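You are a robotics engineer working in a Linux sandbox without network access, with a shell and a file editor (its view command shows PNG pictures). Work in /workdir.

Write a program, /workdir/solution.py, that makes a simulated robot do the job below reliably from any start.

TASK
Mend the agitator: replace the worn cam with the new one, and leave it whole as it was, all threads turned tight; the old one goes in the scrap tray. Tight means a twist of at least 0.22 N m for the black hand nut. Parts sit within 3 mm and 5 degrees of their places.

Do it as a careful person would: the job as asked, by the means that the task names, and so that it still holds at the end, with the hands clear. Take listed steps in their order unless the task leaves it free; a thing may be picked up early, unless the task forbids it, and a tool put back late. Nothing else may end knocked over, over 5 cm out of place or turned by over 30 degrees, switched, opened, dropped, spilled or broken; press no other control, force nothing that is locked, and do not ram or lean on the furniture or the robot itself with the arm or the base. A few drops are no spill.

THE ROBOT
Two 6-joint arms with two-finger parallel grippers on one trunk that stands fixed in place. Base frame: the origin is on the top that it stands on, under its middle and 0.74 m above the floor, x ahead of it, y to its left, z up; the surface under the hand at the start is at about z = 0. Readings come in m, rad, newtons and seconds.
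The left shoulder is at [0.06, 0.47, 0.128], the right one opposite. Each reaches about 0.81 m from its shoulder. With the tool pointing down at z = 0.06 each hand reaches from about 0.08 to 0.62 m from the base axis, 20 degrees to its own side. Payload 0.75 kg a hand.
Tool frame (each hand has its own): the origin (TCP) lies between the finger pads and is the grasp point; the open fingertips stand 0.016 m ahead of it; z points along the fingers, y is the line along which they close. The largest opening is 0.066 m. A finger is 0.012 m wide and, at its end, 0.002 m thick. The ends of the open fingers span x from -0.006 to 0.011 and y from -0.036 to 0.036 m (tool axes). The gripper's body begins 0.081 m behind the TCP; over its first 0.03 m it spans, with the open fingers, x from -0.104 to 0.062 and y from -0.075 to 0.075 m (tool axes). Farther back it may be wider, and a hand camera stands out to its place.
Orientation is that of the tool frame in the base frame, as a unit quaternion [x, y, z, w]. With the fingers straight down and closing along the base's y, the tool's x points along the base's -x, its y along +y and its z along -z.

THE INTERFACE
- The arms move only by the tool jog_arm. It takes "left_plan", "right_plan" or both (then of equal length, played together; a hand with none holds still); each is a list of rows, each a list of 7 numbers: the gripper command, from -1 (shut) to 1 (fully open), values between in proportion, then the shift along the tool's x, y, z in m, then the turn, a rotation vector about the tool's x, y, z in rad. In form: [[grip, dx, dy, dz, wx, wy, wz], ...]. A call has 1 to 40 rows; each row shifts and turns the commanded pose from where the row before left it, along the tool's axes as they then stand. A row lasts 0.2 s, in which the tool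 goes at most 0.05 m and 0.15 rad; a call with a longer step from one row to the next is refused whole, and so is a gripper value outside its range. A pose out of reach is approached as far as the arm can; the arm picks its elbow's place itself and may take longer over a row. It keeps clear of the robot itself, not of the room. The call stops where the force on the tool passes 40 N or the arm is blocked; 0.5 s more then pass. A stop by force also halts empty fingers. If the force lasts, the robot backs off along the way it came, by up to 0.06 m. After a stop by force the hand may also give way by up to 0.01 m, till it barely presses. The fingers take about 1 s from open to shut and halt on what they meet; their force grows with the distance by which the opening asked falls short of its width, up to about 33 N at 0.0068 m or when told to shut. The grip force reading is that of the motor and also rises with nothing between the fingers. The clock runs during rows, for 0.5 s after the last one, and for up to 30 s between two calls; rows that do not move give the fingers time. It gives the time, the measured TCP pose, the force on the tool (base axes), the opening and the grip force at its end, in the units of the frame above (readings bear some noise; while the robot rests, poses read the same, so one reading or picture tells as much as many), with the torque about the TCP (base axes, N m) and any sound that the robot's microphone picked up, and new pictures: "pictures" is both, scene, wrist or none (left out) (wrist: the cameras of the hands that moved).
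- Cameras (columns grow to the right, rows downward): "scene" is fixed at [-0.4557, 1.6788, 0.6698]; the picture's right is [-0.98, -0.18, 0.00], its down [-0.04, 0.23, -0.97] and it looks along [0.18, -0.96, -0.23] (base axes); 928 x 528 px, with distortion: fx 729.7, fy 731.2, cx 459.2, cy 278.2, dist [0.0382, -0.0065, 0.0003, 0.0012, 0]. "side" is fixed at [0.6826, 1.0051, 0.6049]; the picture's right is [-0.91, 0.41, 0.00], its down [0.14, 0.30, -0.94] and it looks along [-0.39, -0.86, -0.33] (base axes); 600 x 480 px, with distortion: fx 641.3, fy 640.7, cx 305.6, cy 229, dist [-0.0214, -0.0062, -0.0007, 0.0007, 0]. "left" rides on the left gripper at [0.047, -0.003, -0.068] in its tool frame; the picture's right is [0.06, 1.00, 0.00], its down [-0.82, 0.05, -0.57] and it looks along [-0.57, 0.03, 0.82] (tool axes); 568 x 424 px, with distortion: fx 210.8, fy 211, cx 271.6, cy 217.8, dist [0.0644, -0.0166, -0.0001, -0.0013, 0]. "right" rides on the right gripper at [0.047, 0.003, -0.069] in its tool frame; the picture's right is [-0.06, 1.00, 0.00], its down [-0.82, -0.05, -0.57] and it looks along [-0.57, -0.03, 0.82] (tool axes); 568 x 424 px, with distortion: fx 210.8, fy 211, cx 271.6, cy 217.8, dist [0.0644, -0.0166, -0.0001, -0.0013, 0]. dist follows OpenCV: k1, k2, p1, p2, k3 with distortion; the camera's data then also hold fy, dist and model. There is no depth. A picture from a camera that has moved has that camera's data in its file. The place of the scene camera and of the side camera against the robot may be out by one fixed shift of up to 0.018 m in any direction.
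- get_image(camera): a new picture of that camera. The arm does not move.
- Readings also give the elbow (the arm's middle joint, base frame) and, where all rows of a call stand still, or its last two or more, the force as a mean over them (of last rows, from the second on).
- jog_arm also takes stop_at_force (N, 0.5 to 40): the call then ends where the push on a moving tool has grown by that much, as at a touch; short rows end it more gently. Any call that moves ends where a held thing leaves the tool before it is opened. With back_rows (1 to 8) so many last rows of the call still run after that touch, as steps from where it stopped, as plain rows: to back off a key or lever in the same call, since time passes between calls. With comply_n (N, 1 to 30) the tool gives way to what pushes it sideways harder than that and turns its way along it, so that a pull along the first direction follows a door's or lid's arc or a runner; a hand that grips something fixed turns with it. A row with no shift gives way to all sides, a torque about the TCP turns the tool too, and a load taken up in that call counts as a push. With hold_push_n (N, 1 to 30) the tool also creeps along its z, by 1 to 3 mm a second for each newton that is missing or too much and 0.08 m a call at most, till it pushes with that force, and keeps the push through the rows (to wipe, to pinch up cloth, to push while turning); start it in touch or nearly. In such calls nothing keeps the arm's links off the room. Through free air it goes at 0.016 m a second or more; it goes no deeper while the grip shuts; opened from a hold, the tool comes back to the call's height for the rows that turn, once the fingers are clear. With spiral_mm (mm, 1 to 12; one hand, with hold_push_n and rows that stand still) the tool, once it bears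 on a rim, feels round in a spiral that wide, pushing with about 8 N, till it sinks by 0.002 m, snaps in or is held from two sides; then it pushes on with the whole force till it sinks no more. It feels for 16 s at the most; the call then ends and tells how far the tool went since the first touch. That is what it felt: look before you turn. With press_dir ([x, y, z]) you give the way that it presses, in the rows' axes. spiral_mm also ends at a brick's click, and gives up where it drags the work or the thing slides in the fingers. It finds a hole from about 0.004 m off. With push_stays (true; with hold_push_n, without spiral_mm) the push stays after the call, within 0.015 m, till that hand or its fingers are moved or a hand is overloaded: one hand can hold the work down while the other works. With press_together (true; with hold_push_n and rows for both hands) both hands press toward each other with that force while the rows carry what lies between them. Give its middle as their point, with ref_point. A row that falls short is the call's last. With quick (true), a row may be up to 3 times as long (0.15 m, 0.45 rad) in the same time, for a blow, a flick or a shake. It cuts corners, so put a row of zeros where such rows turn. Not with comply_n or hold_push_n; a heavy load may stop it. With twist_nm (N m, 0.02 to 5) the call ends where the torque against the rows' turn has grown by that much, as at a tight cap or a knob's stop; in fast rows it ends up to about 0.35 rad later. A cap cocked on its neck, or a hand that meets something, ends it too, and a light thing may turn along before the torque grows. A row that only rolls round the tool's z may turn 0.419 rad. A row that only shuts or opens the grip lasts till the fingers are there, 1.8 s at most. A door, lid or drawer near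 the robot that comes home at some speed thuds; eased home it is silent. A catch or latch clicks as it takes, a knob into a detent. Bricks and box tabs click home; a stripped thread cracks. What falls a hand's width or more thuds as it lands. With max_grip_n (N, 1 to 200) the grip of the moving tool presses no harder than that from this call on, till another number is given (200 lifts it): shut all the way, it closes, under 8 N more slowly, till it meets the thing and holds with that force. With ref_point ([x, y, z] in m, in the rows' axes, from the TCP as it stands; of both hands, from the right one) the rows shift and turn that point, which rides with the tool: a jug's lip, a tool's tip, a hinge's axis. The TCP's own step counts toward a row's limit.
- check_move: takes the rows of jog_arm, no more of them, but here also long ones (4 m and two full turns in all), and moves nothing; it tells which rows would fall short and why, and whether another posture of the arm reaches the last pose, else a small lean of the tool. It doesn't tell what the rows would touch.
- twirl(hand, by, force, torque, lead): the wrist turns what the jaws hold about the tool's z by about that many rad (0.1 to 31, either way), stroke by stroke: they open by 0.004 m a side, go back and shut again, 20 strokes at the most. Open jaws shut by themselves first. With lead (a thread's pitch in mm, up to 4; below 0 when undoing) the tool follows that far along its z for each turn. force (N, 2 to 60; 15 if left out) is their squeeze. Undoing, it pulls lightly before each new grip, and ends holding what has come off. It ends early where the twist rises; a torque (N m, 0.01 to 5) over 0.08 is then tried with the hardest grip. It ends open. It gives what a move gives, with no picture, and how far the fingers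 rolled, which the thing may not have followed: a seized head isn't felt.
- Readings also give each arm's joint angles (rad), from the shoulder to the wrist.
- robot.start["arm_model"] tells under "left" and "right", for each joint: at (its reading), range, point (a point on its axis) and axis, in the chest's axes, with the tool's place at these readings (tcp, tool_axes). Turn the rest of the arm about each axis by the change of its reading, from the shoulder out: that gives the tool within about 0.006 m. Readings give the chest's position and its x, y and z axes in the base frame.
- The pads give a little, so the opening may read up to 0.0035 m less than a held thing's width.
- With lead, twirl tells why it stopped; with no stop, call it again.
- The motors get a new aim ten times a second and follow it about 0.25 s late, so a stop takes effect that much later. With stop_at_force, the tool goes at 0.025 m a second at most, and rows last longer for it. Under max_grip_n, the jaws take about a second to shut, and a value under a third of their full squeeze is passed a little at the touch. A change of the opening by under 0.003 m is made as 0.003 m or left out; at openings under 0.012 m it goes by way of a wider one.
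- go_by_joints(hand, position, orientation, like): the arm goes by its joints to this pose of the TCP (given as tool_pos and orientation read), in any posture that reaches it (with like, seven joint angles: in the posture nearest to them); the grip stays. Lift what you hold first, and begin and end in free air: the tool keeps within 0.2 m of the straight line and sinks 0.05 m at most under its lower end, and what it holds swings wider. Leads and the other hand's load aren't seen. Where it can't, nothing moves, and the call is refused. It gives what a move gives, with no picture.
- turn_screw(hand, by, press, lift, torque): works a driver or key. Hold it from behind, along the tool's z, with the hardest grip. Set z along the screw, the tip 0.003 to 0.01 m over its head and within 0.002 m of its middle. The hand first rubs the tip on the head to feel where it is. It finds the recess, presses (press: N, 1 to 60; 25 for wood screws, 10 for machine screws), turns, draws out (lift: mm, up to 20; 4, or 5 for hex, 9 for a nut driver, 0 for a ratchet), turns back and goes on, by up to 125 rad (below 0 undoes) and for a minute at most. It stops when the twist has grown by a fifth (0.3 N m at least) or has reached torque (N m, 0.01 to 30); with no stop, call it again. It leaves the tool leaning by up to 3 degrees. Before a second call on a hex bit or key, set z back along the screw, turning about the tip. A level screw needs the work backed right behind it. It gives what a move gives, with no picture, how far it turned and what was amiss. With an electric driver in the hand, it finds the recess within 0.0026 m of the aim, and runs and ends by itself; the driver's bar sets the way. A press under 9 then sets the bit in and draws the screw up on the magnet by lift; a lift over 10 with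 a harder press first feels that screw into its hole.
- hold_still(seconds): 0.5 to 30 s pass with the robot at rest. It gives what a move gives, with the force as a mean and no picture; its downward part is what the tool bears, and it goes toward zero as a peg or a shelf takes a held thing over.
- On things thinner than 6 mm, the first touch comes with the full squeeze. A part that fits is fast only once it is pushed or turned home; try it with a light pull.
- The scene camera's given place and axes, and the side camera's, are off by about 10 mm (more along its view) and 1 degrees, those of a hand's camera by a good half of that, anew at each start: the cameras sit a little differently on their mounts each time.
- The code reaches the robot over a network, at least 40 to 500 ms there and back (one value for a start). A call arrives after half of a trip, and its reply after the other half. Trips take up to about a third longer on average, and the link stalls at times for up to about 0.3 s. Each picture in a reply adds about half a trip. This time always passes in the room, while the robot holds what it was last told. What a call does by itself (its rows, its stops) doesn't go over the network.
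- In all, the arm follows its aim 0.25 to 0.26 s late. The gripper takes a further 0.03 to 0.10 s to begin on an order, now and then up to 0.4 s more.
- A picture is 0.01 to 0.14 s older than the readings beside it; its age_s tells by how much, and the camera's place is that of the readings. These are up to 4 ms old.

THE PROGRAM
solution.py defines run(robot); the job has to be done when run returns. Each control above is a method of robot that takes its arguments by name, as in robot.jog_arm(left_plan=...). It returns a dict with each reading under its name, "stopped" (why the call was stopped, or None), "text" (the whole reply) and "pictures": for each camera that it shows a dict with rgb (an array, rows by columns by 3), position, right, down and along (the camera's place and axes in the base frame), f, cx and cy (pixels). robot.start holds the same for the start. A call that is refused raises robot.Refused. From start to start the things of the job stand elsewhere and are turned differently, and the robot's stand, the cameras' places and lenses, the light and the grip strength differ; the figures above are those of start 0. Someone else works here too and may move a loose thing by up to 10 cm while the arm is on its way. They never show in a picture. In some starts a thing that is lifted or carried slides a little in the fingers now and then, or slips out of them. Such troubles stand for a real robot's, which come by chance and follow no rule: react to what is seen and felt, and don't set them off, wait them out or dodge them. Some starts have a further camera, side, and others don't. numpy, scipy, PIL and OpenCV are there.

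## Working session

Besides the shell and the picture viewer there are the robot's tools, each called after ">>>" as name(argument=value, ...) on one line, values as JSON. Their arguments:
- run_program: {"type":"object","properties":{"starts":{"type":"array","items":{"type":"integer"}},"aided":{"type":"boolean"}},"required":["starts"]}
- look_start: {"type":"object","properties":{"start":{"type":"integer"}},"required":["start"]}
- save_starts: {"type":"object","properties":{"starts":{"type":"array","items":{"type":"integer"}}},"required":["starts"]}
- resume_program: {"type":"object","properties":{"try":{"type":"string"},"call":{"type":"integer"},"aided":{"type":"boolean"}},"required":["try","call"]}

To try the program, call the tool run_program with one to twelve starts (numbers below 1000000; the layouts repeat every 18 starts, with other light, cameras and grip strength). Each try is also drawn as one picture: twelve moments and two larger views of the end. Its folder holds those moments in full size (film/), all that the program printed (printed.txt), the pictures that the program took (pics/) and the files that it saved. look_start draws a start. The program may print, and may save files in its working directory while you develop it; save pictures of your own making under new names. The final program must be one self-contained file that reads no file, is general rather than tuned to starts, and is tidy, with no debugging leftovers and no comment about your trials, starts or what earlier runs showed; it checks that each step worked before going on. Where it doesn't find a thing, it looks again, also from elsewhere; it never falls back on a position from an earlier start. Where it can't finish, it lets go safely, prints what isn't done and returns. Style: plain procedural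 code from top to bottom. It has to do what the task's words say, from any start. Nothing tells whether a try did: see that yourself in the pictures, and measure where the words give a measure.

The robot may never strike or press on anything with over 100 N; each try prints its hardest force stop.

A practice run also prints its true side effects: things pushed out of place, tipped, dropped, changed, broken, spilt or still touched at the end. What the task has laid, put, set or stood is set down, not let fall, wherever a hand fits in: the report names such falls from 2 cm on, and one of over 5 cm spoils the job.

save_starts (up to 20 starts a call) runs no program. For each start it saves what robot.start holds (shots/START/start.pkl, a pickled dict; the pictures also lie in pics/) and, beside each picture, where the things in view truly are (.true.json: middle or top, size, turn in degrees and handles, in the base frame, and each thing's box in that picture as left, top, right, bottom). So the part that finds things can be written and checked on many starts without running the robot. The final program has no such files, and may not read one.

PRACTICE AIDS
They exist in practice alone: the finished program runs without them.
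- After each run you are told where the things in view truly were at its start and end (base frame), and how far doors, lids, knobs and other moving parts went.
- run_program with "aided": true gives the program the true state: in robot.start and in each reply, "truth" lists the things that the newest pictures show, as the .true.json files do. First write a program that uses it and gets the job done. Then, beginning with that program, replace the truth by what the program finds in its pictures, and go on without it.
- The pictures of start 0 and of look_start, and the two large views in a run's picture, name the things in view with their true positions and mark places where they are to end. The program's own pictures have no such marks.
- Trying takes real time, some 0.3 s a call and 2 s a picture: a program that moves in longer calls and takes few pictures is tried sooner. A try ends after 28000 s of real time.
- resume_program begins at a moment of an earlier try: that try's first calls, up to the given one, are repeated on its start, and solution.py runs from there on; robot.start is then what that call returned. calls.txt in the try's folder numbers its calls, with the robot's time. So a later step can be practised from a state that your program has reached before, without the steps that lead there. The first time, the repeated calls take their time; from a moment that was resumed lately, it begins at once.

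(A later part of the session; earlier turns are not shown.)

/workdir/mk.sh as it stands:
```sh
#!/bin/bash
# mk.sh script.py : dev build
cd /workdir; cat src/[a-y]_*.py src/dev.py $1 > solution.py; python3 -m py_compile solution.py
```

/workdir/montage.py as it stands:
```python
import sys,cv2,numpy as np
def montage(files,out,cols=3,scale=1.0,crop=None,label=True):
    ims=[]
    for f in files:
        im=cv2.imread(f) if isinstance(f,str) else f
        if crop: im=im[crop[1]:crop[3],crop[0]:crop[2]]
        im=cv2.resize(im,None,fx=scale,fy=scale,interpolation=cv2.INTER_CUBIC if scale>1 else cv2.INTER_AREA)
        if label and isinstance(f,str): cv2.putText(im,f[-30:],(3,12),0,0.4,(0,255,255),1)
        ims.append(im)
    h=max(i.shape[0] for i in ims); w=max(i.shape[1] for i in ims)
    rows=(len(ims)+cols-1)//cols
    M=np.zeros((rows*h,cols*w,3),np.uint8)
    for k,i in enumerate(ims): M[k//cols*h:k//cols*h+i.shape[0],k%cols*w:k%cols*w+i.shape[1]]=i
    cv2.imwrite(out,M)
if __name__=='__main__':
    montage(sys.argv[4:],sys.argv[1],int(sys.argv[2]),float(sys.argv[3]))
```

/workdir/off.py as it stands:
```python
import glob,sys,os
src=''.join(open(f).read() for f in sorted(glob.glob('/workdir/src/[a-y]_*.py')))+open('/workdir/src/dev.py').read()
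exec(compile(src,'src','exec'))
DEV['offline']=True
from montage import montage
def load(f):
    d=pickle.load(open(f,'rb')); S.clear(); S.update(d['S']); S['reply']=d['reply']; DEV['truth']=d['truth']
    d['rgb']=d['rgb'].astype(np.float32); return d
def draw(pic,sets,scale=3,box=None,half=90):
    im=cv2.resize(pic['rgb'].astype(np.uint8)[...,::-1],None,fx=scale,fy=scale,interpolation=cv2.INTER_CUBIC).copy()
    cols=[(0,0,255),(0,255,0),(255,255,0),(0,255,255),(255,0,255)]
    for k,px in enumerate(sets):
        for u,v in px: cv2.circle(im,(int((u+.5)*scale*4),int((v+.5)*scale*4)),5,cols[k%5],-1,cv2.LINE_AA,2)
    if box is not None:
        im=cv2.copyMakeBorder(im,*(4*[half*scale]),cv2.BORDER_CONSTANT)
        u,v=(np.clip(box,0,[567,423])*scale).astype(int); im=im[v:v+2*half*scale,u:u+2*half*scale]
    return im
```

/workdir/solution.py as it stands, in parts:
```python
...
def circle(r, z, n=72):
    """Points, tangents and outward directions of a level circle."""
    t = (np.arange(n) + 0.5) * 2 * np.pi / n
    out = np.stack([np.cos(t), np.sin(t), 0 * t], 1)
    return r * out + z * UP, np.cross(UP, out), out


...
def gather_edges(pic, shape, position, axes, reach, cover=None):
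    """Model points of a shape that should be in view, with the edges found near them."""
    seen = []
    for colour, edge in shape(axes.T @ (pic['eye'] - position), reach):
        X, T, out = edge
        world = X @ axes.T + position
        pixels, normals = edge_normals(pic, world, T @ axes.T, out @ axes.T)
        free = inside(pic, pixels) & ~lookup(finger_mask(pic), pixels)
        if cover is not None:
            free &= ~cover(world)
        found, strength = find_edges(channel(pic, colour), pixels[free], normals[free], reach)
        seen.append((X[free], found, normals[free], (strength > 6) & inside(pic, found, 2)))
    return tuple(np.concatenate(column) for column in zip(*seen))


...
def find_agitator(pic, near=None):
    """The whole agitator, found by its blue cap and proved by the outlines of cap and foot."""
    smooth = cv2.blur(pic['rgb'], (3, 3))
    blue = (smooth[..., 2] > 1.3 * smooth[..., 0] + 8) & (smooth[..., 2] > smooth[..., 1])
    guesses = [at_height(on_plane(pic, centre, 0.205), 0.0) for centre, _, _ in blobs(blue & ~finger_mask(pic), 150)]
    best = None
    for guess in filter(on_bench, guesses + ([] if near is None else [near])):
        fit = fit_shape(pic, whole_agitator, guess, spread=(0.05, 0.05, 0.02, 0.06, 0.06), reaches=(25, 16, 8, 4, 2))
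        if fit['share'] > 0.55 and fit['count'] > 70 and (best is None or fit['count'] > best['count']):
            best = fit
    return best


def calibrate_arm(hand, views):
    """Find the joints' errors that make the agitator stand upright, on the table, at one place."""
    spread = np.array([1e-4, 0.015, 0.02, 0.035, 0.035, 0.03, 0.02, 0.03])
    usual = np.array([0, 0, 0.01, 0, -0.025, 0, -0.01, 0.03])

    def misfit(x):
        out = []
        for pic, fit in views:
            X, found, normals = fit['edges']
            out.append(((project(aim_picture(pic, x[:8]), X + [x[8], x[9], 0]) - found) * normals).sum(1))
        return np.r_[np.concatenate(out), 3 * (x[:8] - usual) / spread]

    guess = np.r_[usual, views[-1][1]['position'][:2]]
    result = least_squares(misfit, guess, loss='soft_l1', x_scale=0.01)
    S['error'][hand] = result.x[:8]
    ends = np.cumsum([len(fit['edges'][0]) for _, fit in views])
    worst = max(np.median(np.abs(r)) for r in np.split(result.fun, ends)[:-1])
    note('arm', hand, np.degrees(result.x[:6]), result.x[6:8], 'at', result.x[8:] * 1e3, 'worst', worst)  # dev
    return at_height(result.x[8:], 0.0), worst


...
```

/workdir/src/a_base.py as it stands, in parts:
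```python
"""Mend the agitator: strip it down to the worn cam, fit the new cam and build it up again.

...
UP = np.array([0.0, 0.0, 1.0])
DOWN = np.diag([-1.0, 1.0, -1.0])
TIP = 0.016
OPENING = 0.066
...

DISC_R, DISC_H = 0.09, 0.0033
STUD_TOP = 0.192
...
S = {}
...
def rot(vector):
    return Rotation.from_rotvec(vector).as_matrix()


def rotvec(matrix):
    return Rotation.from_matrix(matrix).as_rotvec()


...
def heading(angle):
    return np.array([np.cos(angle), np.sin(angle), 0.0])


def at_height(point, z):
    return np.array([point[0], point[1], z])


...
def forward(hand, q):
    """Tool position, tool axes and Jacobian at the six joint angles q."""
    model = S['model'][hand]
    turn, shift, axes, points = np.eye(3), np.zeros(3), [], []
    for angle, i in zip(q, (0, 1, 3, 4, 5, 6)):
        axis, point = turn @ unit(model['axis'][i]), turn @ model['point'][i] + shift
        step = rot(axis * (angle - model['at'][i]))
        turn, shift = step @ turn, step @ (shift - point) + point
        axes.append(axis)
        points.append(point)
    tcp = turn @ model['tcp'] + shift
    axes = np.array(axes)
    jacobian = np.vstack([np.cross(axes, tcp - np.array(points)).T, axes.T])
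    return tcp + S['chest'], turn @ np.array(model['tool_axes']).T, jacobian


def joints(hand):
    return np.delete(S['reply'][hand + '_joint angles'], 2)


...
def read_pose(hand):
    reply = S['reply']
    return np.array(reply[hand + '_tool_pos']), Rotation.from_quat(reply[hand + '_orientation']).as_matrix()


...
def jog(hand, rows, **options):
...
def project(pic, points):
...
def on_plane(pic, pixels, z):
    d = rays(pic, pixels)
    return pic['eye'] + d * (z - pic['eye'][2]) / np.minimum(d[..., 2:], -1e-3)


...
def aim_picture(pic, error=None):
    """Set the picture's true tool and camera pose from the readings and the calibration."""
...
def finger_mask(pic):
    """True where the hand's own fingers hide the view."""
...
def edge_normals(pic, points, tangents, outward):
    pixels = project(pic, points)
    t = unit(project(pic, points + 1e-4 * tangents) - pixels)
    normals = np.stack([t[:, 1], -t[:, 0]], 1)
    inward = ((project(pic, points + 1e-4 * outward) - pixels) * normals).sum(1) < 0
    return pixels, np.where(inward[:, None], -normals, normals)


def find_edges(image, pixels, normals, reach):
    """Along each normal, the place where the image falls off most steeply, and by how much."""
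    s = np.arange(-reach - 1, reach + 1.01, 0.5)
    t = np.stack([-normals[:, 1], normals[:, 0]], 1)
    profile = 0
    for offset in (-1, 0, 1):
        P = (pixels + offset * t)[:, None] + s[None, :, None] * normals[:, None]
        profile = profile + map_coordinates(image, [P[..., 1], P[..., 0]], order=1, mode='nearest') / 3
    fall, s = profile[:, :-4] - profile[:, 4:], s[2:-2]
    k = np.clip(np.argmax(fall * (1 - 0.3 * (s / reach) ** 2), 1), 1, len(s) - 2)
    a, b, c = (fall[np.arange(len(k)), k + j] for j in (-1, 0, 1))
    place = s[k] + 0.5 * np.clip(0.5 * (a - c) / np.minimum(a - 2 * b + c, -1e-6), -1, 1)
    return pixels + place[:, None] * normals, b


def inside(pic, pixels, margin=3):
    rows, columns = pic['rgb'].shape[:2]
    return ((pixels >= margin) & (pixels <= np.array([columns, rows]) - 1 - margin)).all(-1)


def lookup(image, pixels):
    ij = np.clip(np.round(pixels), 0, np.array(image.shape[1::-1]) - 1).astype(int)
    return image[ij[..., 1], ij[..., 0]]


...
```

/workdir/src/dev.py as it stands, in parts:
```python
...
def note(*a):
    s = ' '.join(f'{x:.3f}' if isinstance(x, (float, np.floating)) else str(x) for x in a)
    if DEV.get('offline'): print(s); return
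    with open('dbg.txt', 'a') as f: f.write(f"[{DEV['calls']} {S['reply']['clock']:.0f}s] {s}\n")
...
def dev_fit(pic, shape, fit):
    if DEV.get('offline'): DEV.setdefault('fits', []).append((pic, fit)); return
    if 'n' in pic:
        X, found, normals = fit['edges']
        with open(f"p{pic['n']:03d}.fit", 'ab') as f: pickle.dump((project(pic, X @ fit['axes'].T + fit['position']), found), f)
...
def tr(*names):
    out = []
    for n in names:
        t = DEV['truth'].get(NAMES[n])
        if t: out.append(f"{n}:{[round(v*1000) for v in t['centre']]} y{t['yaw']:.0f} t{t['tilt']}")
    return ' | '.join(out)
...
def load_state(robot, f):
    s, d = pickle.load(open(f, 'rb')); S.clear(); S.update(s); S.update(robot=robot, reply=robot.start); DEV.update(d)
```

View /workdir/v/a.png

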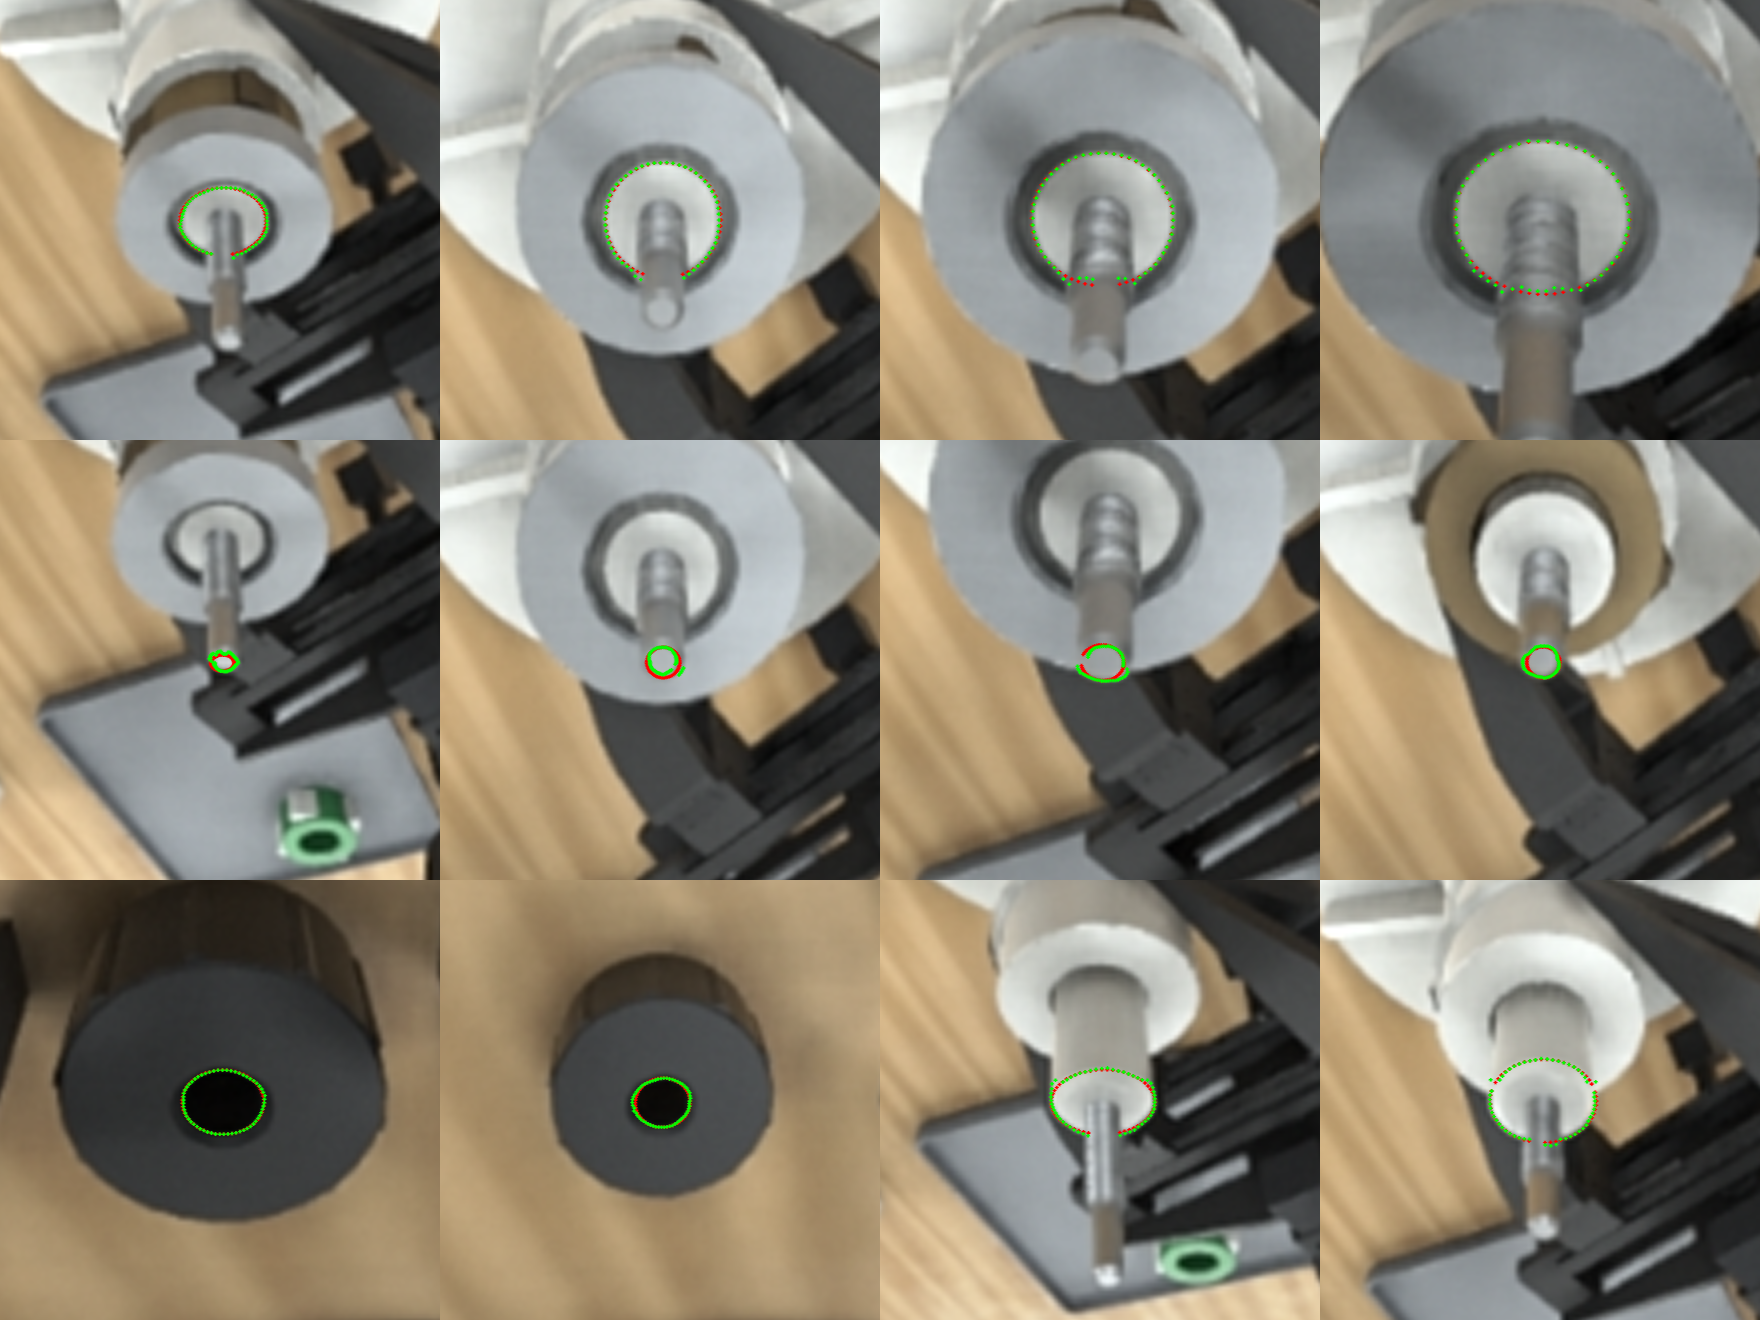

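```bash
cd /workdir && cp src/a_base.py old_a_base.py && cp src/b_fit.py old_b_fit.py && python3 - <<'E'
s=open('src/a_base.py').read()
old=s[s.index("DISC_R, DISC_H"):s.index("S = {}")]
new='''# Round things as (radius, foot, top, bore), at their heights in the whole agitator.
DISC = (0.09, 0.0, 0.0033, 0.0)
AUGER = (0.026, 0.055, 0.125, 0.0)
POST = (0.0117, 0.125, 0.155, 0.0)
POST_TOP = (0.0096, 0.155, 0.157, 0.0)
THREAD = (0.004, 0.157, 0.176, 0.0)
PIN = (0.0031, 0.176, 0.191, 0.0)
PARTS = {
    'worn cam': (0.021, 0.125, 0.147, 0.0124),
    'new cam': (0.021, 0.125, 0.147, 0.0124),
    'ring': (0.024, 0.147, 0.159, 0.0124),
    'nut': (0.017, 0.159, 0.180, 0.0041),
    'cap': (0.028, 0.181, 0.221, 0.0255),
}
STUD_TOP = 0.192
PITCH = 0.00125

'''
s=s.replace(old,new)
old=s[s.index("def find_edges"):s.index("def inside")]
new='''def find_edges(image, pixels, normals, reach):
    """Along each normal, where a grey image falls or a colour image changes most, and by how much."""
    s = np.arange(-reach - 1, reach + 1.01, 0.5)
    t = np.stack([-normals[:, 1], normals[:, 0]], 1)
    profile = 0
    for offset in (-1, 0, 1):
        P = (pixels + offset * t)[:, None] + s[None, :, None] * normals[:, None]
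        profile = profile + sample(image, P) / 3
    fall, s = profile[:, :-4] - profile[:, 4:], s[2:-2]
    if image.ndim == 3:
        fall = np.linalg.norm(fall, axis=2) * 8 / np.sqrt(profile.mean((1, 2)) + 10)[:, None]
    k = np.clip(np.argmax(fall * (1 - 0.3 * (s / reach) ** 2), 1), 1, len(s) - 2)
    a, b, c = (fall[np.arange(len(k)), k + j] for j in (-1, 0, 1))
    place = s[k] + 0.5 * np.clip(0.5 * (a - c) / np.minimum(a - 2 * b + c, -1e-6), -1, 1)
    return pixels + place[:, None] * normals, b


def sample(image, pixels):
    if image.ndim == 3:
        return np.stack([sample(image[..., i], pixels) for i in range(3)], -1)
    return map_coordinates(image, [pixels[..., 1], pixels[..., 0]], order=1, mode='nearest')


'''
s=s.replace(old,new)
open('src/a_base.py','w').write(s)
E
cat > src/b_fit.py <<'E'
# ---------------------------------------------------------------- fitting round things to a picture

def channel(pic, name):
    """An image in which the named colour is bright; 'rgb' is the picture itself."""
    if name not in pic:
        red, _, blue = np.moveaxis(pic['rgb'], 2, 0)
        pic[name] = blue - (0.5 if name == 'white' else 1.0) * red
    return pic[name]


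def hidden(eye, points, solids, margin=0.0):
    """Which points are hidden from the eye by upright cylinders on the axis."""
    d = eye - points
    a = (d[:, :2] ** 2).sum(1) + 1e-12
    b = (points[:, :2] * d[:, :2]).sum(1)
    c = (points[:, :2] ** 2).sum(1)
    rise = np.where(np.abs(d[:, 2]) < 1e-9, 1e-9, d[:, 2])
    out = np.zeros(len(points), bool)
    for r, foot, top, _ in solids:
        square = b * b - a * (c - (r + margin) ** 2)
        root = np.sqrt(np.maximum(square, 0))
        t0, t1 = (foot - margin - points[:, 2]) / rise, (top + margin - points[:, 2]) / rise
        enter = np.maximum(np.maximum((-b - root) / a, np.minimum(t0, t1)), 0)
        leave = np.minimum(np.minimum((-b + root) / a, np.maximum(t0, t1)), 1)
        out |= (square > 0) & (leave > enter)
    return out


def circle(r, z, n=72):
    """Points, tangents and outward directions of a level circle."""
    t = (np.arange(n) + 0.5) * 2 * np.pi / n
    out = np.stack([np.cos(t), np.sin(t), 0 * t], 1)
    return r * out + z * UP, np.cross(UP, out), out


def joined(edges):
    return tuple(np.vstack(column) for column in zip(*edges))


def only(edge, keep):
    return tuple(column[keep] for column in edge)


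def flanks(eye, solid, n):
    """The two straight lines of a cylinder's silhouette."""
    r, foot, top, _ = solid
    half = np.arccos(min(1.0, r / max(np.hypot(eye[0], eye[1]), 1e-6)))
    z = np.outer(foot + (top - foot) * (np.arange(n if half > 0.3 else 0) + 0.5) / max(n, 1), UP)
    out = [heading(np.arctan2(eye[1], eye[0]) + sense * half) for sense in (-1, 1)]
    return joined([(r * u + z, 0 * z + UP, 0 * z + u) for u in out])


def outline(eye, solid, n=72, sides=8):
    """The silhouette of a cylinder."""
    r, foot, top, _ = solid
    X, T, out = circle(r, 0.0, n)
    facing = out @ eye > r
    upper = ~facing if eye[2] > top else facing
    lower = ~facing if eye[2] < foot else facing
    return joined([only((X + top * UP, T, out + UP), upper), only((X + foot * UP, T, out - UP), lower),
                   flanks(eye, solid, sides)])


def solid_edges(eye, solid):
    """The silhouette of a cylinder, the near rim of its top face, and its bore."""
    r, foot, top, bore = solid
    pieces = [outline(eye, solid, 64, int((top - foot) / 0.004))]
    if eye[2] > top + 0.2 * np.hypot(eye[0], eye[1]):
        rim = circle(r, top, 64)
        pieces.append(only(rim, rim[2] @ eye > r))
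        if bore:
            pieces.append(circle(bore, top, int(16 + 1600 * bore)))
    return joined(pieces)


def gather_edges(pic, shape, position, axes, reach, cover):
    """Model points of a shape that should be in view, with the edges found near them."""
    seen = []
    for colour, (X, T, out) in shape(axes.T @ (pic['eye'] - position), reach):
        world = X @ axes.T + position
        pixels, normals = edge_normals(pic, world, T @ axes.T, out @ axes.T)
        free = in_view(pic, world, cover)
        found, strength = find_edges(channel(pic, colour), pixels[free], normals[free], reach)
        seen.append((X[free], found, normals[free], (strength > 5) & inside(pic, found, 2)))
    return tuple(np.concatenate(column) for column in zip(*seen))


def in_view(pic, points, cover=None):
    """Which points lie in the picture, clear of the fingers and of a cover (a fit and its solid)."""
    pixels = project(pic, points)
    free = inside(pic, pixels) & ~lookup(finger_mask(pic), pixels) & ((points - pic['eye']) @ pic['axes'][:, 2] > 0.01)
    if cover is not None:
        position, axes = cover['position'], cover['axes']
        free &= ~hidden((pic['eye'] - position) @ axes, (points - position) @ axes, [cover['solid']], 0.002)
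    return free


def fit_shape(pic, shape, position, axes, spread, reaches=(5, 3, 2), cover=None):
    """Fit the place and turn of a thing. spread tells how far each of the six may be from the guess."""
    spread, x = np.array(spread), np.zeros(6)

    def placed(x):
        return position + axes @ x[:3], axes @ rot(x[3:])

    def off(x):
        p, R = placed(x)
        return ((project(pic, X @ R.T + p) - found) * normals).sum(1)

    for reach in reaches:
        X, found, normals, good = gather_edges(pic, shape, *placed(x), reach, cover)
        expected = len(X)
        X, found, normals = X[good], found[good], normals[good]
        if len(X) < 12:
            return dict(position=position, axes=axes, share=0.0, count=0)
        scale = max(0.35, reach / 8)
        for _ in range(6):
            r = off(x)
            J = np.array([(off(x + 1e-6 * e) - r) / 1e-6 for e in np.eye(6)]).T
            weight = 0.1 / (scale ** 2 + r ** 2)
            x = x - np.linalg.solve(J.T @ (weight[:, None] * J) + np.diag(spread ** -2.0),
                                    J.T @ (weight * r) + x / spread ** 2)
    close = np.abs(off(x)) < 0.8
    p, R = placed(x)
    fit = dict(position=p, axes=R, share=close.sum() / expected, count=int(close.sum()), edges=(X, found, normals))
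    dev_fit(pic, shape, fit)  # dev
    return fit


def plan_view(pic, centre, span, step, axes=np.eye(3), cover=None):
    """The picture laid out on a plane: its points, their colours, and which of them are seen."""
    s = np.arange(-round(span / step), round(span / step) + 1) * step
    points = centre + s[None, :, None] * axes[:, 0] + s[:, None, None] * axes[:, 1]
    pixels = project(pic, points).astype(np.float32)
    colours = cv2.remap(pic['rgb'], pixels, None, cv2.INTER_LINEAR, borderMode=cv2.BORDER_REPLICATE)
    return points, colours, in_view(pic, points.reshape(-1, 3), cover).reshape(points.shape[:2])


def circle_centres(pic, centre, radii, span, axes=np.eye(3), cover=None, most=4):
    """The likeliest centres of concentric circles on a plane, within span of a point."""
    step = max(0.0005, np.linalg.norm(centre - pic['eye']) / 260, span / 200)
    points, colours, seen = plan_view(pic, centre, span + max(radii), step, axes, cover)
    colours = cv2.GaussianBlur(np.sqrt(colours + 10), (0, 0), 1.2)
    gx, gy = cv2.Sobel(colours, -1, 1, 0), cv2.Sobel(colours, -1, 0, 1)
    weight = seen / ((gx * gx + gy * gy).sum(2) + 0.5)
    n = int(max(radii) / step) + 4
    y, x = np.mgrid[-n:n + 1, -n:n + 1]
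    band = sum(np.exp(-0.5 * ((np.hypot(x, y) - r / step) / 1.2) ** 2) / np.sqrt(r) for r in radii)
    band, angle = band / band.sum(), 2 * np.arctan2(y, x)
    score = sum(cv2.filter2D(field * weight, -1, band * wave, borderType=cv2.BORDER_CONSTANT) for field, wave in (
        ((gx * gx - gy * gy).sum(2), np.cos(angle)), (2 * (gx * gy).sum(2), np.sin(angle))))
    score[np.linalg.norm(points - centre, axis=2) > span] = 0
    peaks = (score == cv2.dilate(score, np.ones((9, 9)))) & (score > max(0.06, 0.4 * score.max()))
    return points[peaks][np.argsort(-score[peaks])[:most]]


def colour_fits(name, rgb):
    """Whether colours could be those of the part's top face."""
    red, green, blue = np.moveaxis(np.asarray(rgb, float) + 4, -1, 0)
    return {'new cam': (green > 1.12 * red) & (green > 1.05 * blue),
            'cap': (blue > 1.25 * red) & (blue > 0.98 * green),
            'worn cam': (red > 1.22 * blue) & (red > green) & (red < 190),
            'ring': (red < 1.18 * blue) & (blue < 1.4 * red) & (green < 1.12 * blue) & (green > 65),
            'nut': (green < 115) & (red < 1.35 * blue) & (blue < 1.5 * red)}[name]


def fit_part(pic, name, position, axes, spread):
    """Fit a part, placed by the middle of its underside; gives None unless outline and colour agree."""
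    r, foot, top, bore = PARTS[name]
    solid = (r, 0.0, top - foot, bore)
    fit = fit_shape(pic, lambda eye, reach: [('rgb', solid_edges(eye, solid))], position, axes, spread)
    face = circle((r + bore) / 2 if name != 'cap' else 0.8 * r, top - foot, 24)[0] @ fit['axes'].T + fit['position']
    face = face[in_view(pic, face)]
    if fit['count'] < 35 or fit['share'] < 0.45 or len(face) < 8:
        return None
    colours = sample(pic['rgb'], project(pic, face))
    return dict(fit, solid=solid, colour=np.median(colours, 0)) if colour_fits(name, colours).mean() > 0.65 else None


def best_of(fits):
    return max(filter(None, fits), key=lambda fit: fit['share'] * fit['count'], default=None)


def find_part(pic, name, near, span, axes=np.eye(3), rises=(0.0,), lean=0.02):
    """A part that stands along the axes' z, with its underside within span of near."""
    r, foot, top, bore = PARTS[name]
    lift = (top - foot) * axes[:, 2]
    return best_of(fit_part(pic, name, centre - lift, axes, (0.01, 0.01, 0.003, lean, lean, 1e-5))
                   for rise in rises
                   for centre in circle_centres(pic, near + lift + rise * axes[:, 2], (r, bore), span, axes))


def stack_solids(parts):
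    return [AUGER, POST, POST_TOP, THREAD, PIN] + [PARTS[name] for name in parts]


def disc_edges(eye, solids):
    rim = outline(eye, DISC, 120, 0)
    hub = [(0.031, 0.05, 0.127, 0), (0.04, 0.006, 0.05, 0), (0.086, 0.008, 0.03 if eye[2] < 0.2 else 0.009, 0)]
    return only(rim, ~hidden(eye, rim[0], hub) & ~hidden(eye, rim[0], solids, 0.002))


def stack_edges(eye, parts):
    """What shows of the agitator with these parts on it."""
    solids = stack_solids(parts)
    pieces = [solid_edges(eye, PARTS[name]) for name in parts[-2:]] + [flanks(eye, THREAD, 5), flanks(eye, PIN, 5)]
    if len(parts) < 2:
        pieces += [circle(AUGER[0], AUGER[2]), circle(POST[0], POST[2], 36), flanks(eye, POST, 8)]
    if len(parts) == 2:
        pieces.append(circle(POST_TOP[0], POST_TOP[2], 36))
    edge = joined(pieces)
    return [('white', disc_edges(eye, solids)), ('rgb', only(edge, ~hidden(eye, edge[0], solids, -0.0004)))]


def find_stack(pic, parts, near, span, cover=None):
    """The agitator's axis with these parts on it, by its foot on the table."""
    r, _, top, bore = PARTS[parts[-1]] if parts else AUGER
    radii = (r, bore) if bore else (r,)
    fit = best_of(fit_shape(pic, lambda eye, reach: stack_edges(eye, parts), at_height(centre, 0.0), np.eye(3),
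                            (0.01, 0.01, 0.002, 0.015, 0.015, 1e-5), (4, 3, 2), cover)
                  for centre in circle_centres(pic, at_height(near, top), radii, span, cover=cover))
    return fit if fit and fit['share'] > 0.45 and fit['count'] > 50 else None


def axis_at(fit, z):
    """The point of a fitted axis that lies z above its foot."""
    return fit['position'] + z * fit['axes'][:, 2]


def whole_agitator(eye, reach):
    cap = PARTS['cap']
    return [('white', disc_edges(eye, stack_solids(PARTS))), ('blue', outline(eye, cap))]


def blobs(mask, least):
    count, labels, stats, centres = cv2.connectedComponentsWithStats(mask.astype(np.uint8))
    order = sorted(range(1, count), key=lambda i: -stats[i, 4])
    return [(centres[i], stats[i, 4], labels == i) for i in order[:8] if stats[i, 4] >= least]


def on_bench(point):
    return 0.03 < point[0] < 0.5 and abs(point[1]) < 0.45


def find_agitator(pic, near=None):
    """The whole agitator, found by its blue cap and proved by the outlines of cap and foot."""
    blue = colour_fits('cap', cv2.blur(pic['rgb'], (3, 3))) & ~finger_mask(pic)
    guesses = [at_height(on_plane(pic, centre, 0.205), 0.0) for centre, _, _ in blobs(blue, 150)]
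    fits = [fit_shape(pic, whole_agitator, guess, np.eye(3), (0.05, 0.05, 0.02, 0.06, 0.06, 1e-5), (25, 16, 8, 4, 2))
            for guess in filter(on_bench, guesses + ([] if near is None else [near]))]
    return best_of(fit for fit in fits if fit['share'] > 0.55 and fit['count'] > 70)


def calibrate_arm(hand, views):
    """Find the joints' errors that make the agitator stand upright, on the table, at one place."""
    spread = np.array([1e-4, 0.015, 0.02, 0.035, 0.035, 0.03, 0.02, 0.03])
    usual = np.array([0, 0, 0.01, 0, -0.025, 0, -0.01, 0.03])

    def misfit(x):
        out = []
        for pic, fit in views:
            X, found, normals = fit['edges']
            out.append(((project(aim_picture(pic, x[:8]), X + [x[8], x[9], 0]) - found) * normals).sum(1))
        return np.r_[np.concatenate(out), 3 * (x[:8] - usual) / spread]

    guess = np.r_[usual, views[-1][1]['position'][:2]]
    result = least_squares(misfit, guess, loss='soft_l1', x_scale=0.01)
    S['error'][hand] = result.x[:8]
    ends = np.cumsum([len(fit['edges'][0]) for _, fit in views])
    worst = max(np.median(np.abs(r)) for r in np.split(result.fun, ends)[:-1])
    note('arm', hand, np.degrees(result.x[:6]), result.x[6:8], 'at', result.x[8:] * 1e3, 'worst', worst)  # dev
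    return at_height(result.x[8:], 0.0), worst


E
cat > t1.py <<'E'
exec(open('/workdir/off.py').read())
import time
F=lambda r,k:f'runs/{r}_start0/p{k:03d}.pkl'
def desc(f,z=0): return 'None' if f is None else f"{(axis_at(f,z)*1e3)} lean {np.degrees(f['axes'][:2,2])} share {f['share']:.2f} n {f['count']} {f.get('colour','')}"
def pts(pic,f): 
    if f is None: return []
    X,found,n=f['edges']; return [project(pic,X@f['axes'].T+f['position']),found]
if __name__=='__main__':
    ims=[]
    A=np.array([.219,-.028,0]); P=['worn cam','ring','nut','cap']
    for r,k,n in (('008',16,4),('008',17,4),('009',33,3),('009',34,3),('009',35,3),('013',71,2),('013',72,2),('013',73,2),('013',90,1),('013',91,1),('013',92,1),('013',109,0),('013',110,0),('013',111,0),('013',112,0)):
        pic=load(F(r,k)); t=time.time(); f=find_stack(pic,P[:n],A,.02); print(k,n,desc(f,.16),round(time.time()-t,2),tr('base'))
        if k in (16,34,72,91,111,110): ims.append(draw(pic,pts(pic,f),2,project(pic,at_height(A,.1)),110))
    for r,k,name,near in (('009',31,'cap',(.1,-.2)),('009',32,'cap',(.1,-.2)),('013',69,'nut',(.18,-.18)),('013',70,'nut',(.18,-.18)),('013',89,'nut',(.18,-.18)),('013',88,'ring',(.14,-.27)),('013',89,'ring',(.14,-.27)),('013',70,'cap',(.14,-.2))):
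        pic=load(F(r,k)); t=time.time(); f=find_part(pic,name,at_height(near,0),.1); print(k,name,desc(f),round(time.time()-t,2),tr(name))
    for r,k,name,dz in (('008',28,'cap',.02),('009',29,'cap',.02),('009',30,'cap',.02),('013',64,'nut',.015),('013',66,'nut',.015),('013',67,'nut',.015),('013',68,'nut',.015),('013',84,'ring',.018),('013',86,'ring',.018),('013',87,'ring',.018),('013',103,'worn cam',.02),('013',105,'worn cam',.02),('013',106,'worn cam',.02)):
        pic=load(F(r,k)); t=time.time(); p,R=pic['tool']; f=find_part(pic,name,p+dz*R[:,2],.012,R@DOWN,(-.006,0,.006),.1)
        print(k,name,desc(f),'in tool',None if f is None else ((f['position']-p)@R*1e3,np.degrees(f['axes'][:,2]@R)[:2]),round(time.time()-t,2),tr(name))
        if k in (28,29,66,67,84,105): ims.append(draw(pic,pts(pic,f),2,project(pic,p),110))
    montage(ims,'v/a.png',4)
E
python3 t1.py
```

```text
16 4 [218.99 -29.59 160.95] lean [-0.34 -0.17] share 0.88 n 207  0.03 base:[220, -33, 96] y-53 t0
17 4 [218.77 -29.6  161.08] lean [-0.29 -0.15] share 0.80 n 156  0.04 base:[220, -33, 96] y-53 t0
33 3 [218.42 -31.3  160.11] lean [-0.32 -0.09] share 0.77 n 234  0.06 base:[219, -35, 96] y-53 t0
34 3 [218.42 -31.56 160.35] lean [-0.32 -0.14] share 0.76 n 230  0.05 base:[219, -35, 96] y-53 t0
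35 3 [218.33 -31.95 160.45] lean [-0.3  -0.13] share 0.75 n 216  0.06 base:[219, -35, 96] y-53 t0
71 2 [218.67 -31.98 160.48] lean [-0.26 -0.28] share 0.88 n 239  0.02 base:[220, -35, 96] y-53 t0
72 2 [219.16 -32.45 160.54] lean [-0.28 -0.31] share 0.78 n 196  0.02 base:[220, -35, 96] y-53 t0
73 2 [218.88 -32.26 160.82] lean [-0.28 -0.23] share 0.74 n 182  0.04 base:[220, -35, 96] y-53 t0
90 1 [218.7  -31.76 160.38] lean [-0.34 -0.29] share 0.77 n 244  0.05 base:[220, -35, 96] y-53 t0
91 1 [219.02 -32.48 160.43] lean [-0.31 -0.24] share 0.77 n 258  0.02 base:[220, -35, 96] y-53 t0
92 1 [218.92 -32.3  160.6 ] lean [-0.24 -0.11] share 0.79 n 233  0.06 base:[220, -35, 96] y-53 t0
109 0 [218.94 -32.76 160.6 ] lean [-0.4  -0.58] share 0.87 n 177  0.04 base:[220, -35, 96] y-53 t0
110 0 [219.2  -32.32 160.59] lean [-0.28 -0.31] share 0.82 n 184  0.05 base:[220, -35, 96] y-53 t0
111 0 [219.05 -32.68 160.22] lean [-0.36 -0.28] share 0.78 n 200  0.06 base:[220, -35, 96] y-53 t0
112 0 [219.02 -32.53 160.56] lean [-0.29 -0.19] share 0.77 n 192  0.06 base:[220, -35, 96] y-53 t0
31 cap [ 101.93 -203.9     0.64] lean [-0.25 -0.45] share 0.83 n 101 [33.15 53.24 72.04] 0.13 cap:[99, -206, 20] y-39 t0
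32 cap [ 101.72 -204.38   -0.08] lean [-0.25 -0.26] share 0.93 n 148 [ 50.86  75.74 100.12] 0.11 cap:[99, -206, 20] y-39 t0
69 nut [ 178.21 -179.37    0.6 ] lean [0.11 0.33] share 0.67 n 82 [56.52 57.92 59.02] 0.1 nut:[175, -183, 11] y70 t0
70 nut [ 177.7  -179.78   -0.58] lean [0.04 0.43] share 0.73 n 89 [70.53 73.07 74.12] 0.12 nut:[175, -183, 11] y70 t0
89 nut [ 179.19 -177.77   -1.14] lean [-0.18 -0.22] share 0.93 n 116 [71.6  73.31 73.88] 0.07 nut:[175, -183, 11] y70 t0
88 ring [ 143.38 -267.05    0.19] lean [-0.47  0.09] share 0.73 n 92 [143.   148.66 151.37] 0.13 ring:[139, -270, 6] y-52 t0
89 ring [ 142.92 -267.32   -0.86] lean [-0.1  -0.19] share 0.77 n 99 [153.85 160.11 162.99] 0.1 ring:[139, -270, 6] y-52 t0
70 cap [ 100.78 -203.74    0.01] lean [-0.2 -0.3] share 0.88 n 121 [ 55.04  83.74 113.28] 0.13 cap:[99, -206, 20] y-39 t0
28 cap [218.52 -31.23 233.16] lean [-1.16 -1.59] share 0.79 n 89 [26.04 43.17 59.3 ] in tool (array([ 6.22,  0.08, 19.87]), array([2.95, 0.  ])) 0.09 cap:[219, -35, 252] y-52 t2
29 cap [ 102.04 -201.08   34.48] lean [-1.   -4.12] share 0.73 n 83 [27.56 47.6  64.  ] in tool (array([ 6.2 ,  0.06, 19.89]), array([ 2.98, -0.01])) 0.06 cap:[99, -204, 54] y-40 t4
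30 cap [ 101.59 -203.97    0.79] lean [-0.19 -0.27] share 0.81 n 90 [27.18 45.84 63.17] in tool (array([ 7.42,  0.22, 17.97]), array([-0.78, -0.24])) 0.07 cap:[99, -206, 20] y-39 t0
64 nut [217.12 -33.65 221.05] lean [-0.51  1.46] share 0.88 n 74 [37.65 38.15 38.15] in tool (array([-3.24,  0.2 , 14.6 ]), array([-0.07, -1.1 ])) 0.04 nut:[219, -36, 231] y-117 t2
66 nut [221.61 -27.06 220.57] lean [1.25 0.83] share 0.89 n 75 [56.   57.57 58.26] in tool (array([-3.27,  0.19, 14.56]), array([ 0.03, -1.13])) 0.06 nut:[223, -31, 231] y77 t3
67 nut [ 178.63 -179.23   30.36] lean [ 0.6  -1.54] share 0.82 n 69 [49.21 50.94 51.55] in tool (array([-3.26,  0.18, 14.58]), array([-0.08, -1.06])) 0.05 nut:[176, -183, 41] y74 t2
68 nut [ 178.33 -179.55    4.74] lean [ 0.31 -1.28] share 0.86 n 72 [51.99 53.37 53.84] in tool (array([-4.12,  0.14, 14.52]), array([-0.31, -0.64])) 0.08 nut:[176, -184, 15] y70 t2
84 ring [220.33 -30.99 223.92] lean [0.44 0.21] share 0.70 n 77 [119.3  124.37 127.59] in tool (array([ 1.62,  0.06, 17.55]), array([ 0.5 , -0.52])) 0.07 ring:[222, -34, 229] y-51 t0
86 ring [ 142.18 -266.6    25.36] lean [-2.67 -1.11] share 0.70 n 76 [130.27 135.83 138.33] in tool (array([ 1.38,  0.11, 17.94]), array([0.82, 1.9 ])) 0.07 ring:[138, -270, 32] y-52 t1
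87 ring [ 143.01 -266.51    0.44] lean [-2.28 -0.98] share 0.73 n 81 [129.08 134.56 137.2 ] in tool (array([ 1.4 , -0.  , 17.99]), array([0.69, 1.44])) 0.07 ring:[139, -270, 7] y-52 t1
103 worn cam [219.25 -32.26 201.12] lean [-0.72  1.27] share 0.61 n 69 [98.71 86.98 65.15] in tool (array([-0.51,  0.35, 18.78]), array([0.05, 0.85])) 0.09 worn cam:[220, -35, 211] y-53 t1
105 worn cam [ 310.12 -271.26   42.84] lean [-0.1  -2.54] share 0.67 n 76 [101.    89.26  66.59] in tool (array([-0.51,  0.49, 18.62]), array([ 0.72, -1.24])) 0.09 worn cam:[307, -278, 52] y-86 t1
106 worn cam [ 310.02 -271.91    7.25] lean [ 0.69 -1.24] share 0.68 n 75 [102.89  90.92  67.84] in tool (array([-0.04,  0.41, 18.25]), array([-0.65, -0.7 ])) 0.09 worn cam:[306, -278, 16] y-86 t0
```

View /workdir/v/a.png

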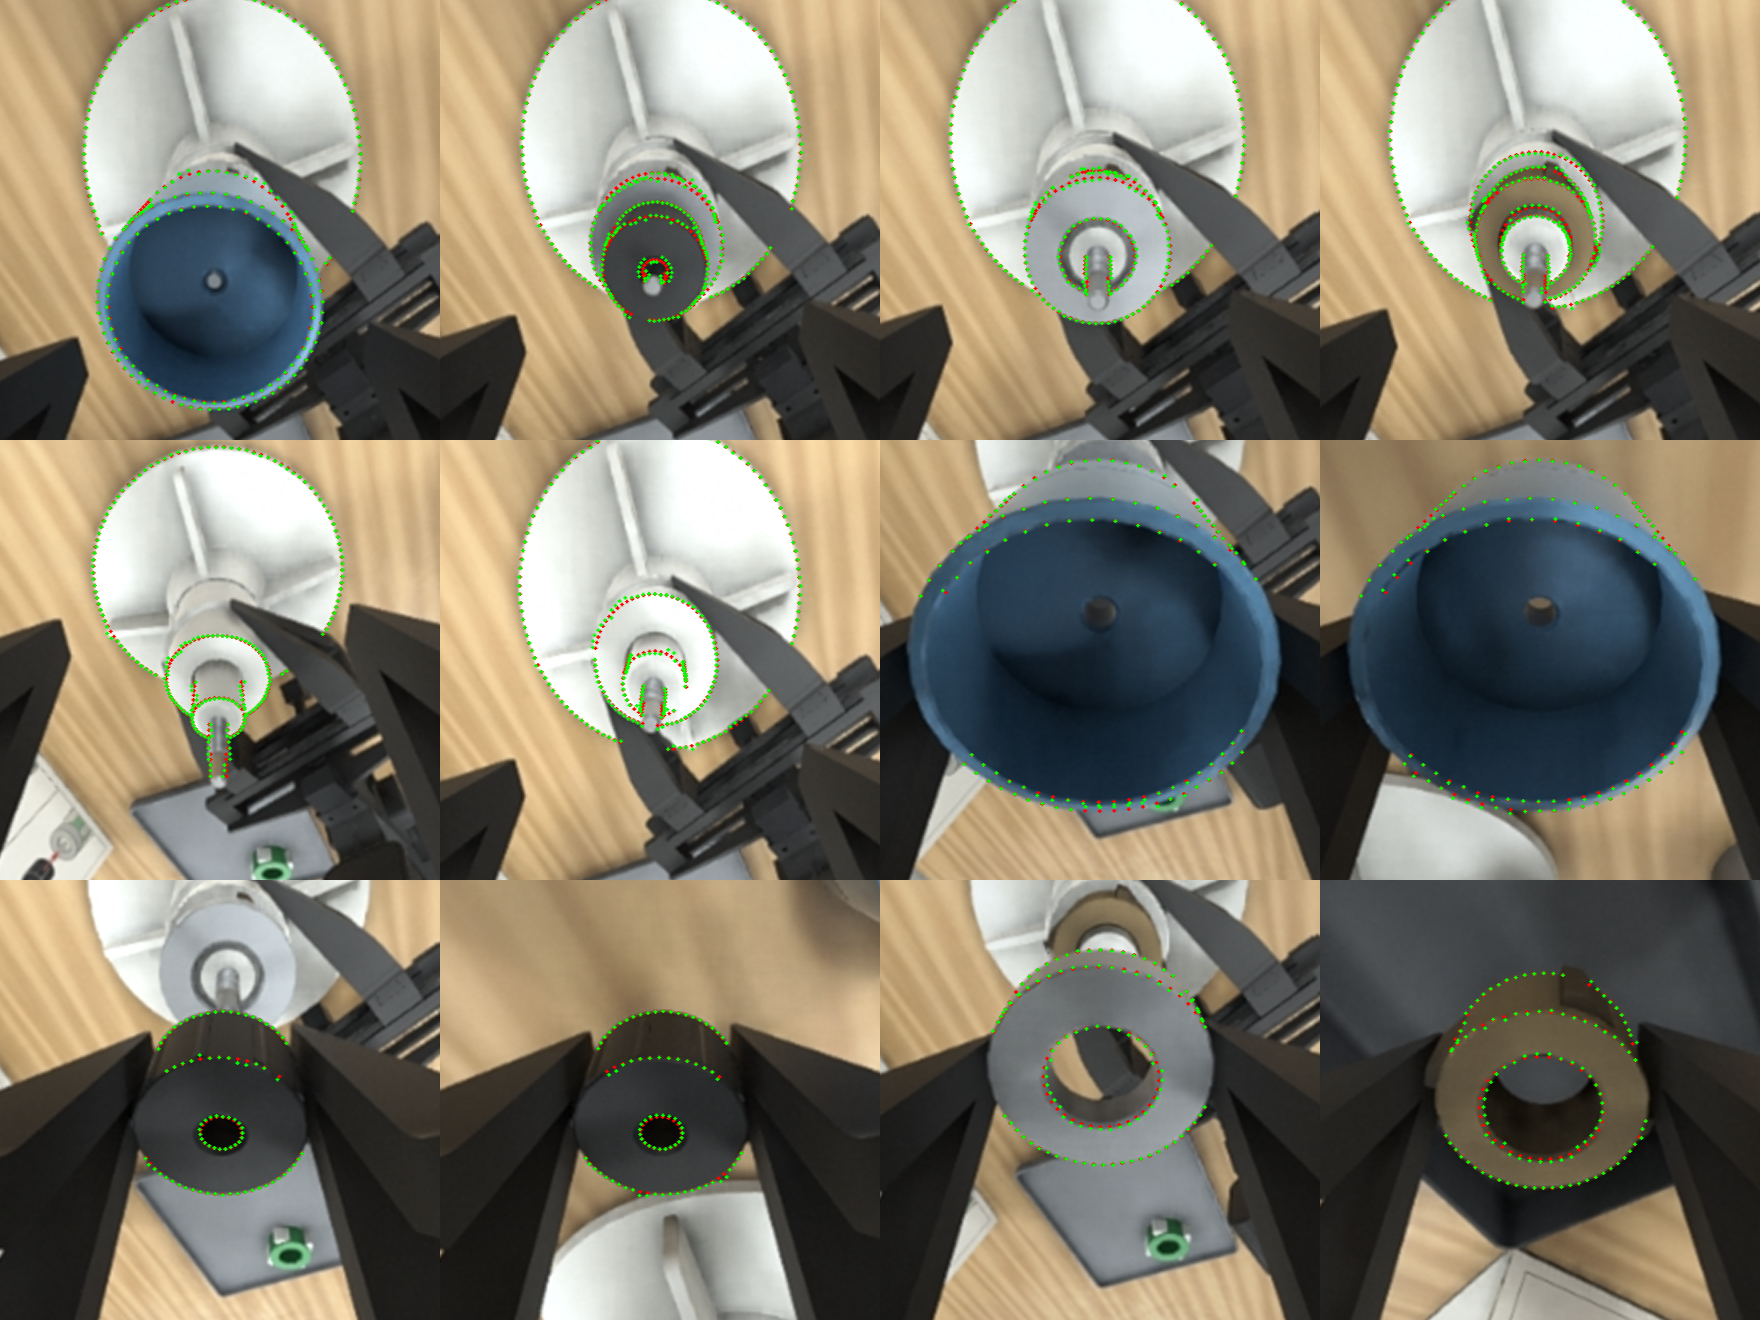

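```bash
cd /workdir && sed -i 's/0.0124)/0.0121)/; s/^TIP = 0.016/TIP = 0.019/' src/a_base.py && cat > e12.py <<'E'
def jrow(h,dq):
    q=joints(h); p0,R0,_=forward(h,q); p1,R1,_=forward(h,q+dq)
    return np.r_[R0.T@(p1-p0),rotvec(R0.T@R1)]
def run(robot):
    load_state(robot,'/workdir/runs/013_start0/state_161.pkl')
    h='right'
    for j,st in ((4,0.004),(3,0.005),(0,0.0015)):
        p0,R0=read_pose(h); q0=joints(h); tot=0
        for k in [1]*6+[-1]*12+[1]*6:
            dq=np.zeros(6); dq[j]=k*st; tot+=k*st
            jog(h,[jrow(h,dq)]); p,R=read_pose(h)
            note(j,round(tot*1e3,1),(joints(h)-q0)*1e3,R0.T@(p-p0)*1e3)
E
./mk.sh e12.py
```

```text
(no output)
```

>>> resume_program(try="runs/013_start0", call=161, aided=true)

```text
start 0: the program ran to its end; ended at 237 s after 72 calls; force stops 0; side effects: agitator auger is still touched; agitator nut is still touched; picture: runs/014_start0/film.png
truly, at the start (base frame, m): agitator base middle [0.218, -0.028, 0.096], turned -53.0 degrees; agitator auger middle [0.218, -0.028, 0.09], turned -53.0 degrees; new cam middle [0.295, 0.285, 0.016], turned -90.0 degrees; thrust ring middle [0.218, -0.028, 0.153], turned -53.0 degrees; black hand nut middle [0.218, -0.028, 0.169], turned -53.0 degrees; blue softener cap middle [0.218, -0.028, 0.201], turned -53.0 degrees; worn cam middle [0.218, -0.028, 0.136], turned -53.0 degrees; scrap tray top [0.308, -0.278, 0.005], turned -115.0 degrees; scrap tray middle [0.308, -0.278, 0.015], turned -115.0 degrees; agitator leaflet middle [0.53, -0.021, 0.133], turned -95.0 degrees; spares tray middle [0.315, 0.24, 0.007], turned -90.0 degrees
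truly, at the end (base frame, m): agitator base middle [0.22, -0.035, 0.096], turned -53.0 degrees; agitator auger middle [0.22, -0.035, 0.09], turned -53.0 degrees; new cam middle [0.295, 0.285, 0.016], turned -90.0 degrees; thrust ring middle [0.22, -0.035, 0.153], turned -53.0 degrees; black hand nut middle [0.222, -0.027, 0.23], turned 73.0 degrees; blue softener cap middle [0.099, -0.206, 0.02], turned -39.0 degrees; worn cam middle [0.22, -0.035, 0.136], turned -53.0 degrees; scrap tray top [0.308, -0.278, 0.005], turned -115.0 degrees; scrap tray middle [0.308, -0.278, 0.015], turned -115.0 degrees; agitator leaflet middle [0.53, -0.021, 0.133], turned -95.0 degrees; spares tray middle [0.315, 0.24, 0.007], turned -90.0 degrees
```

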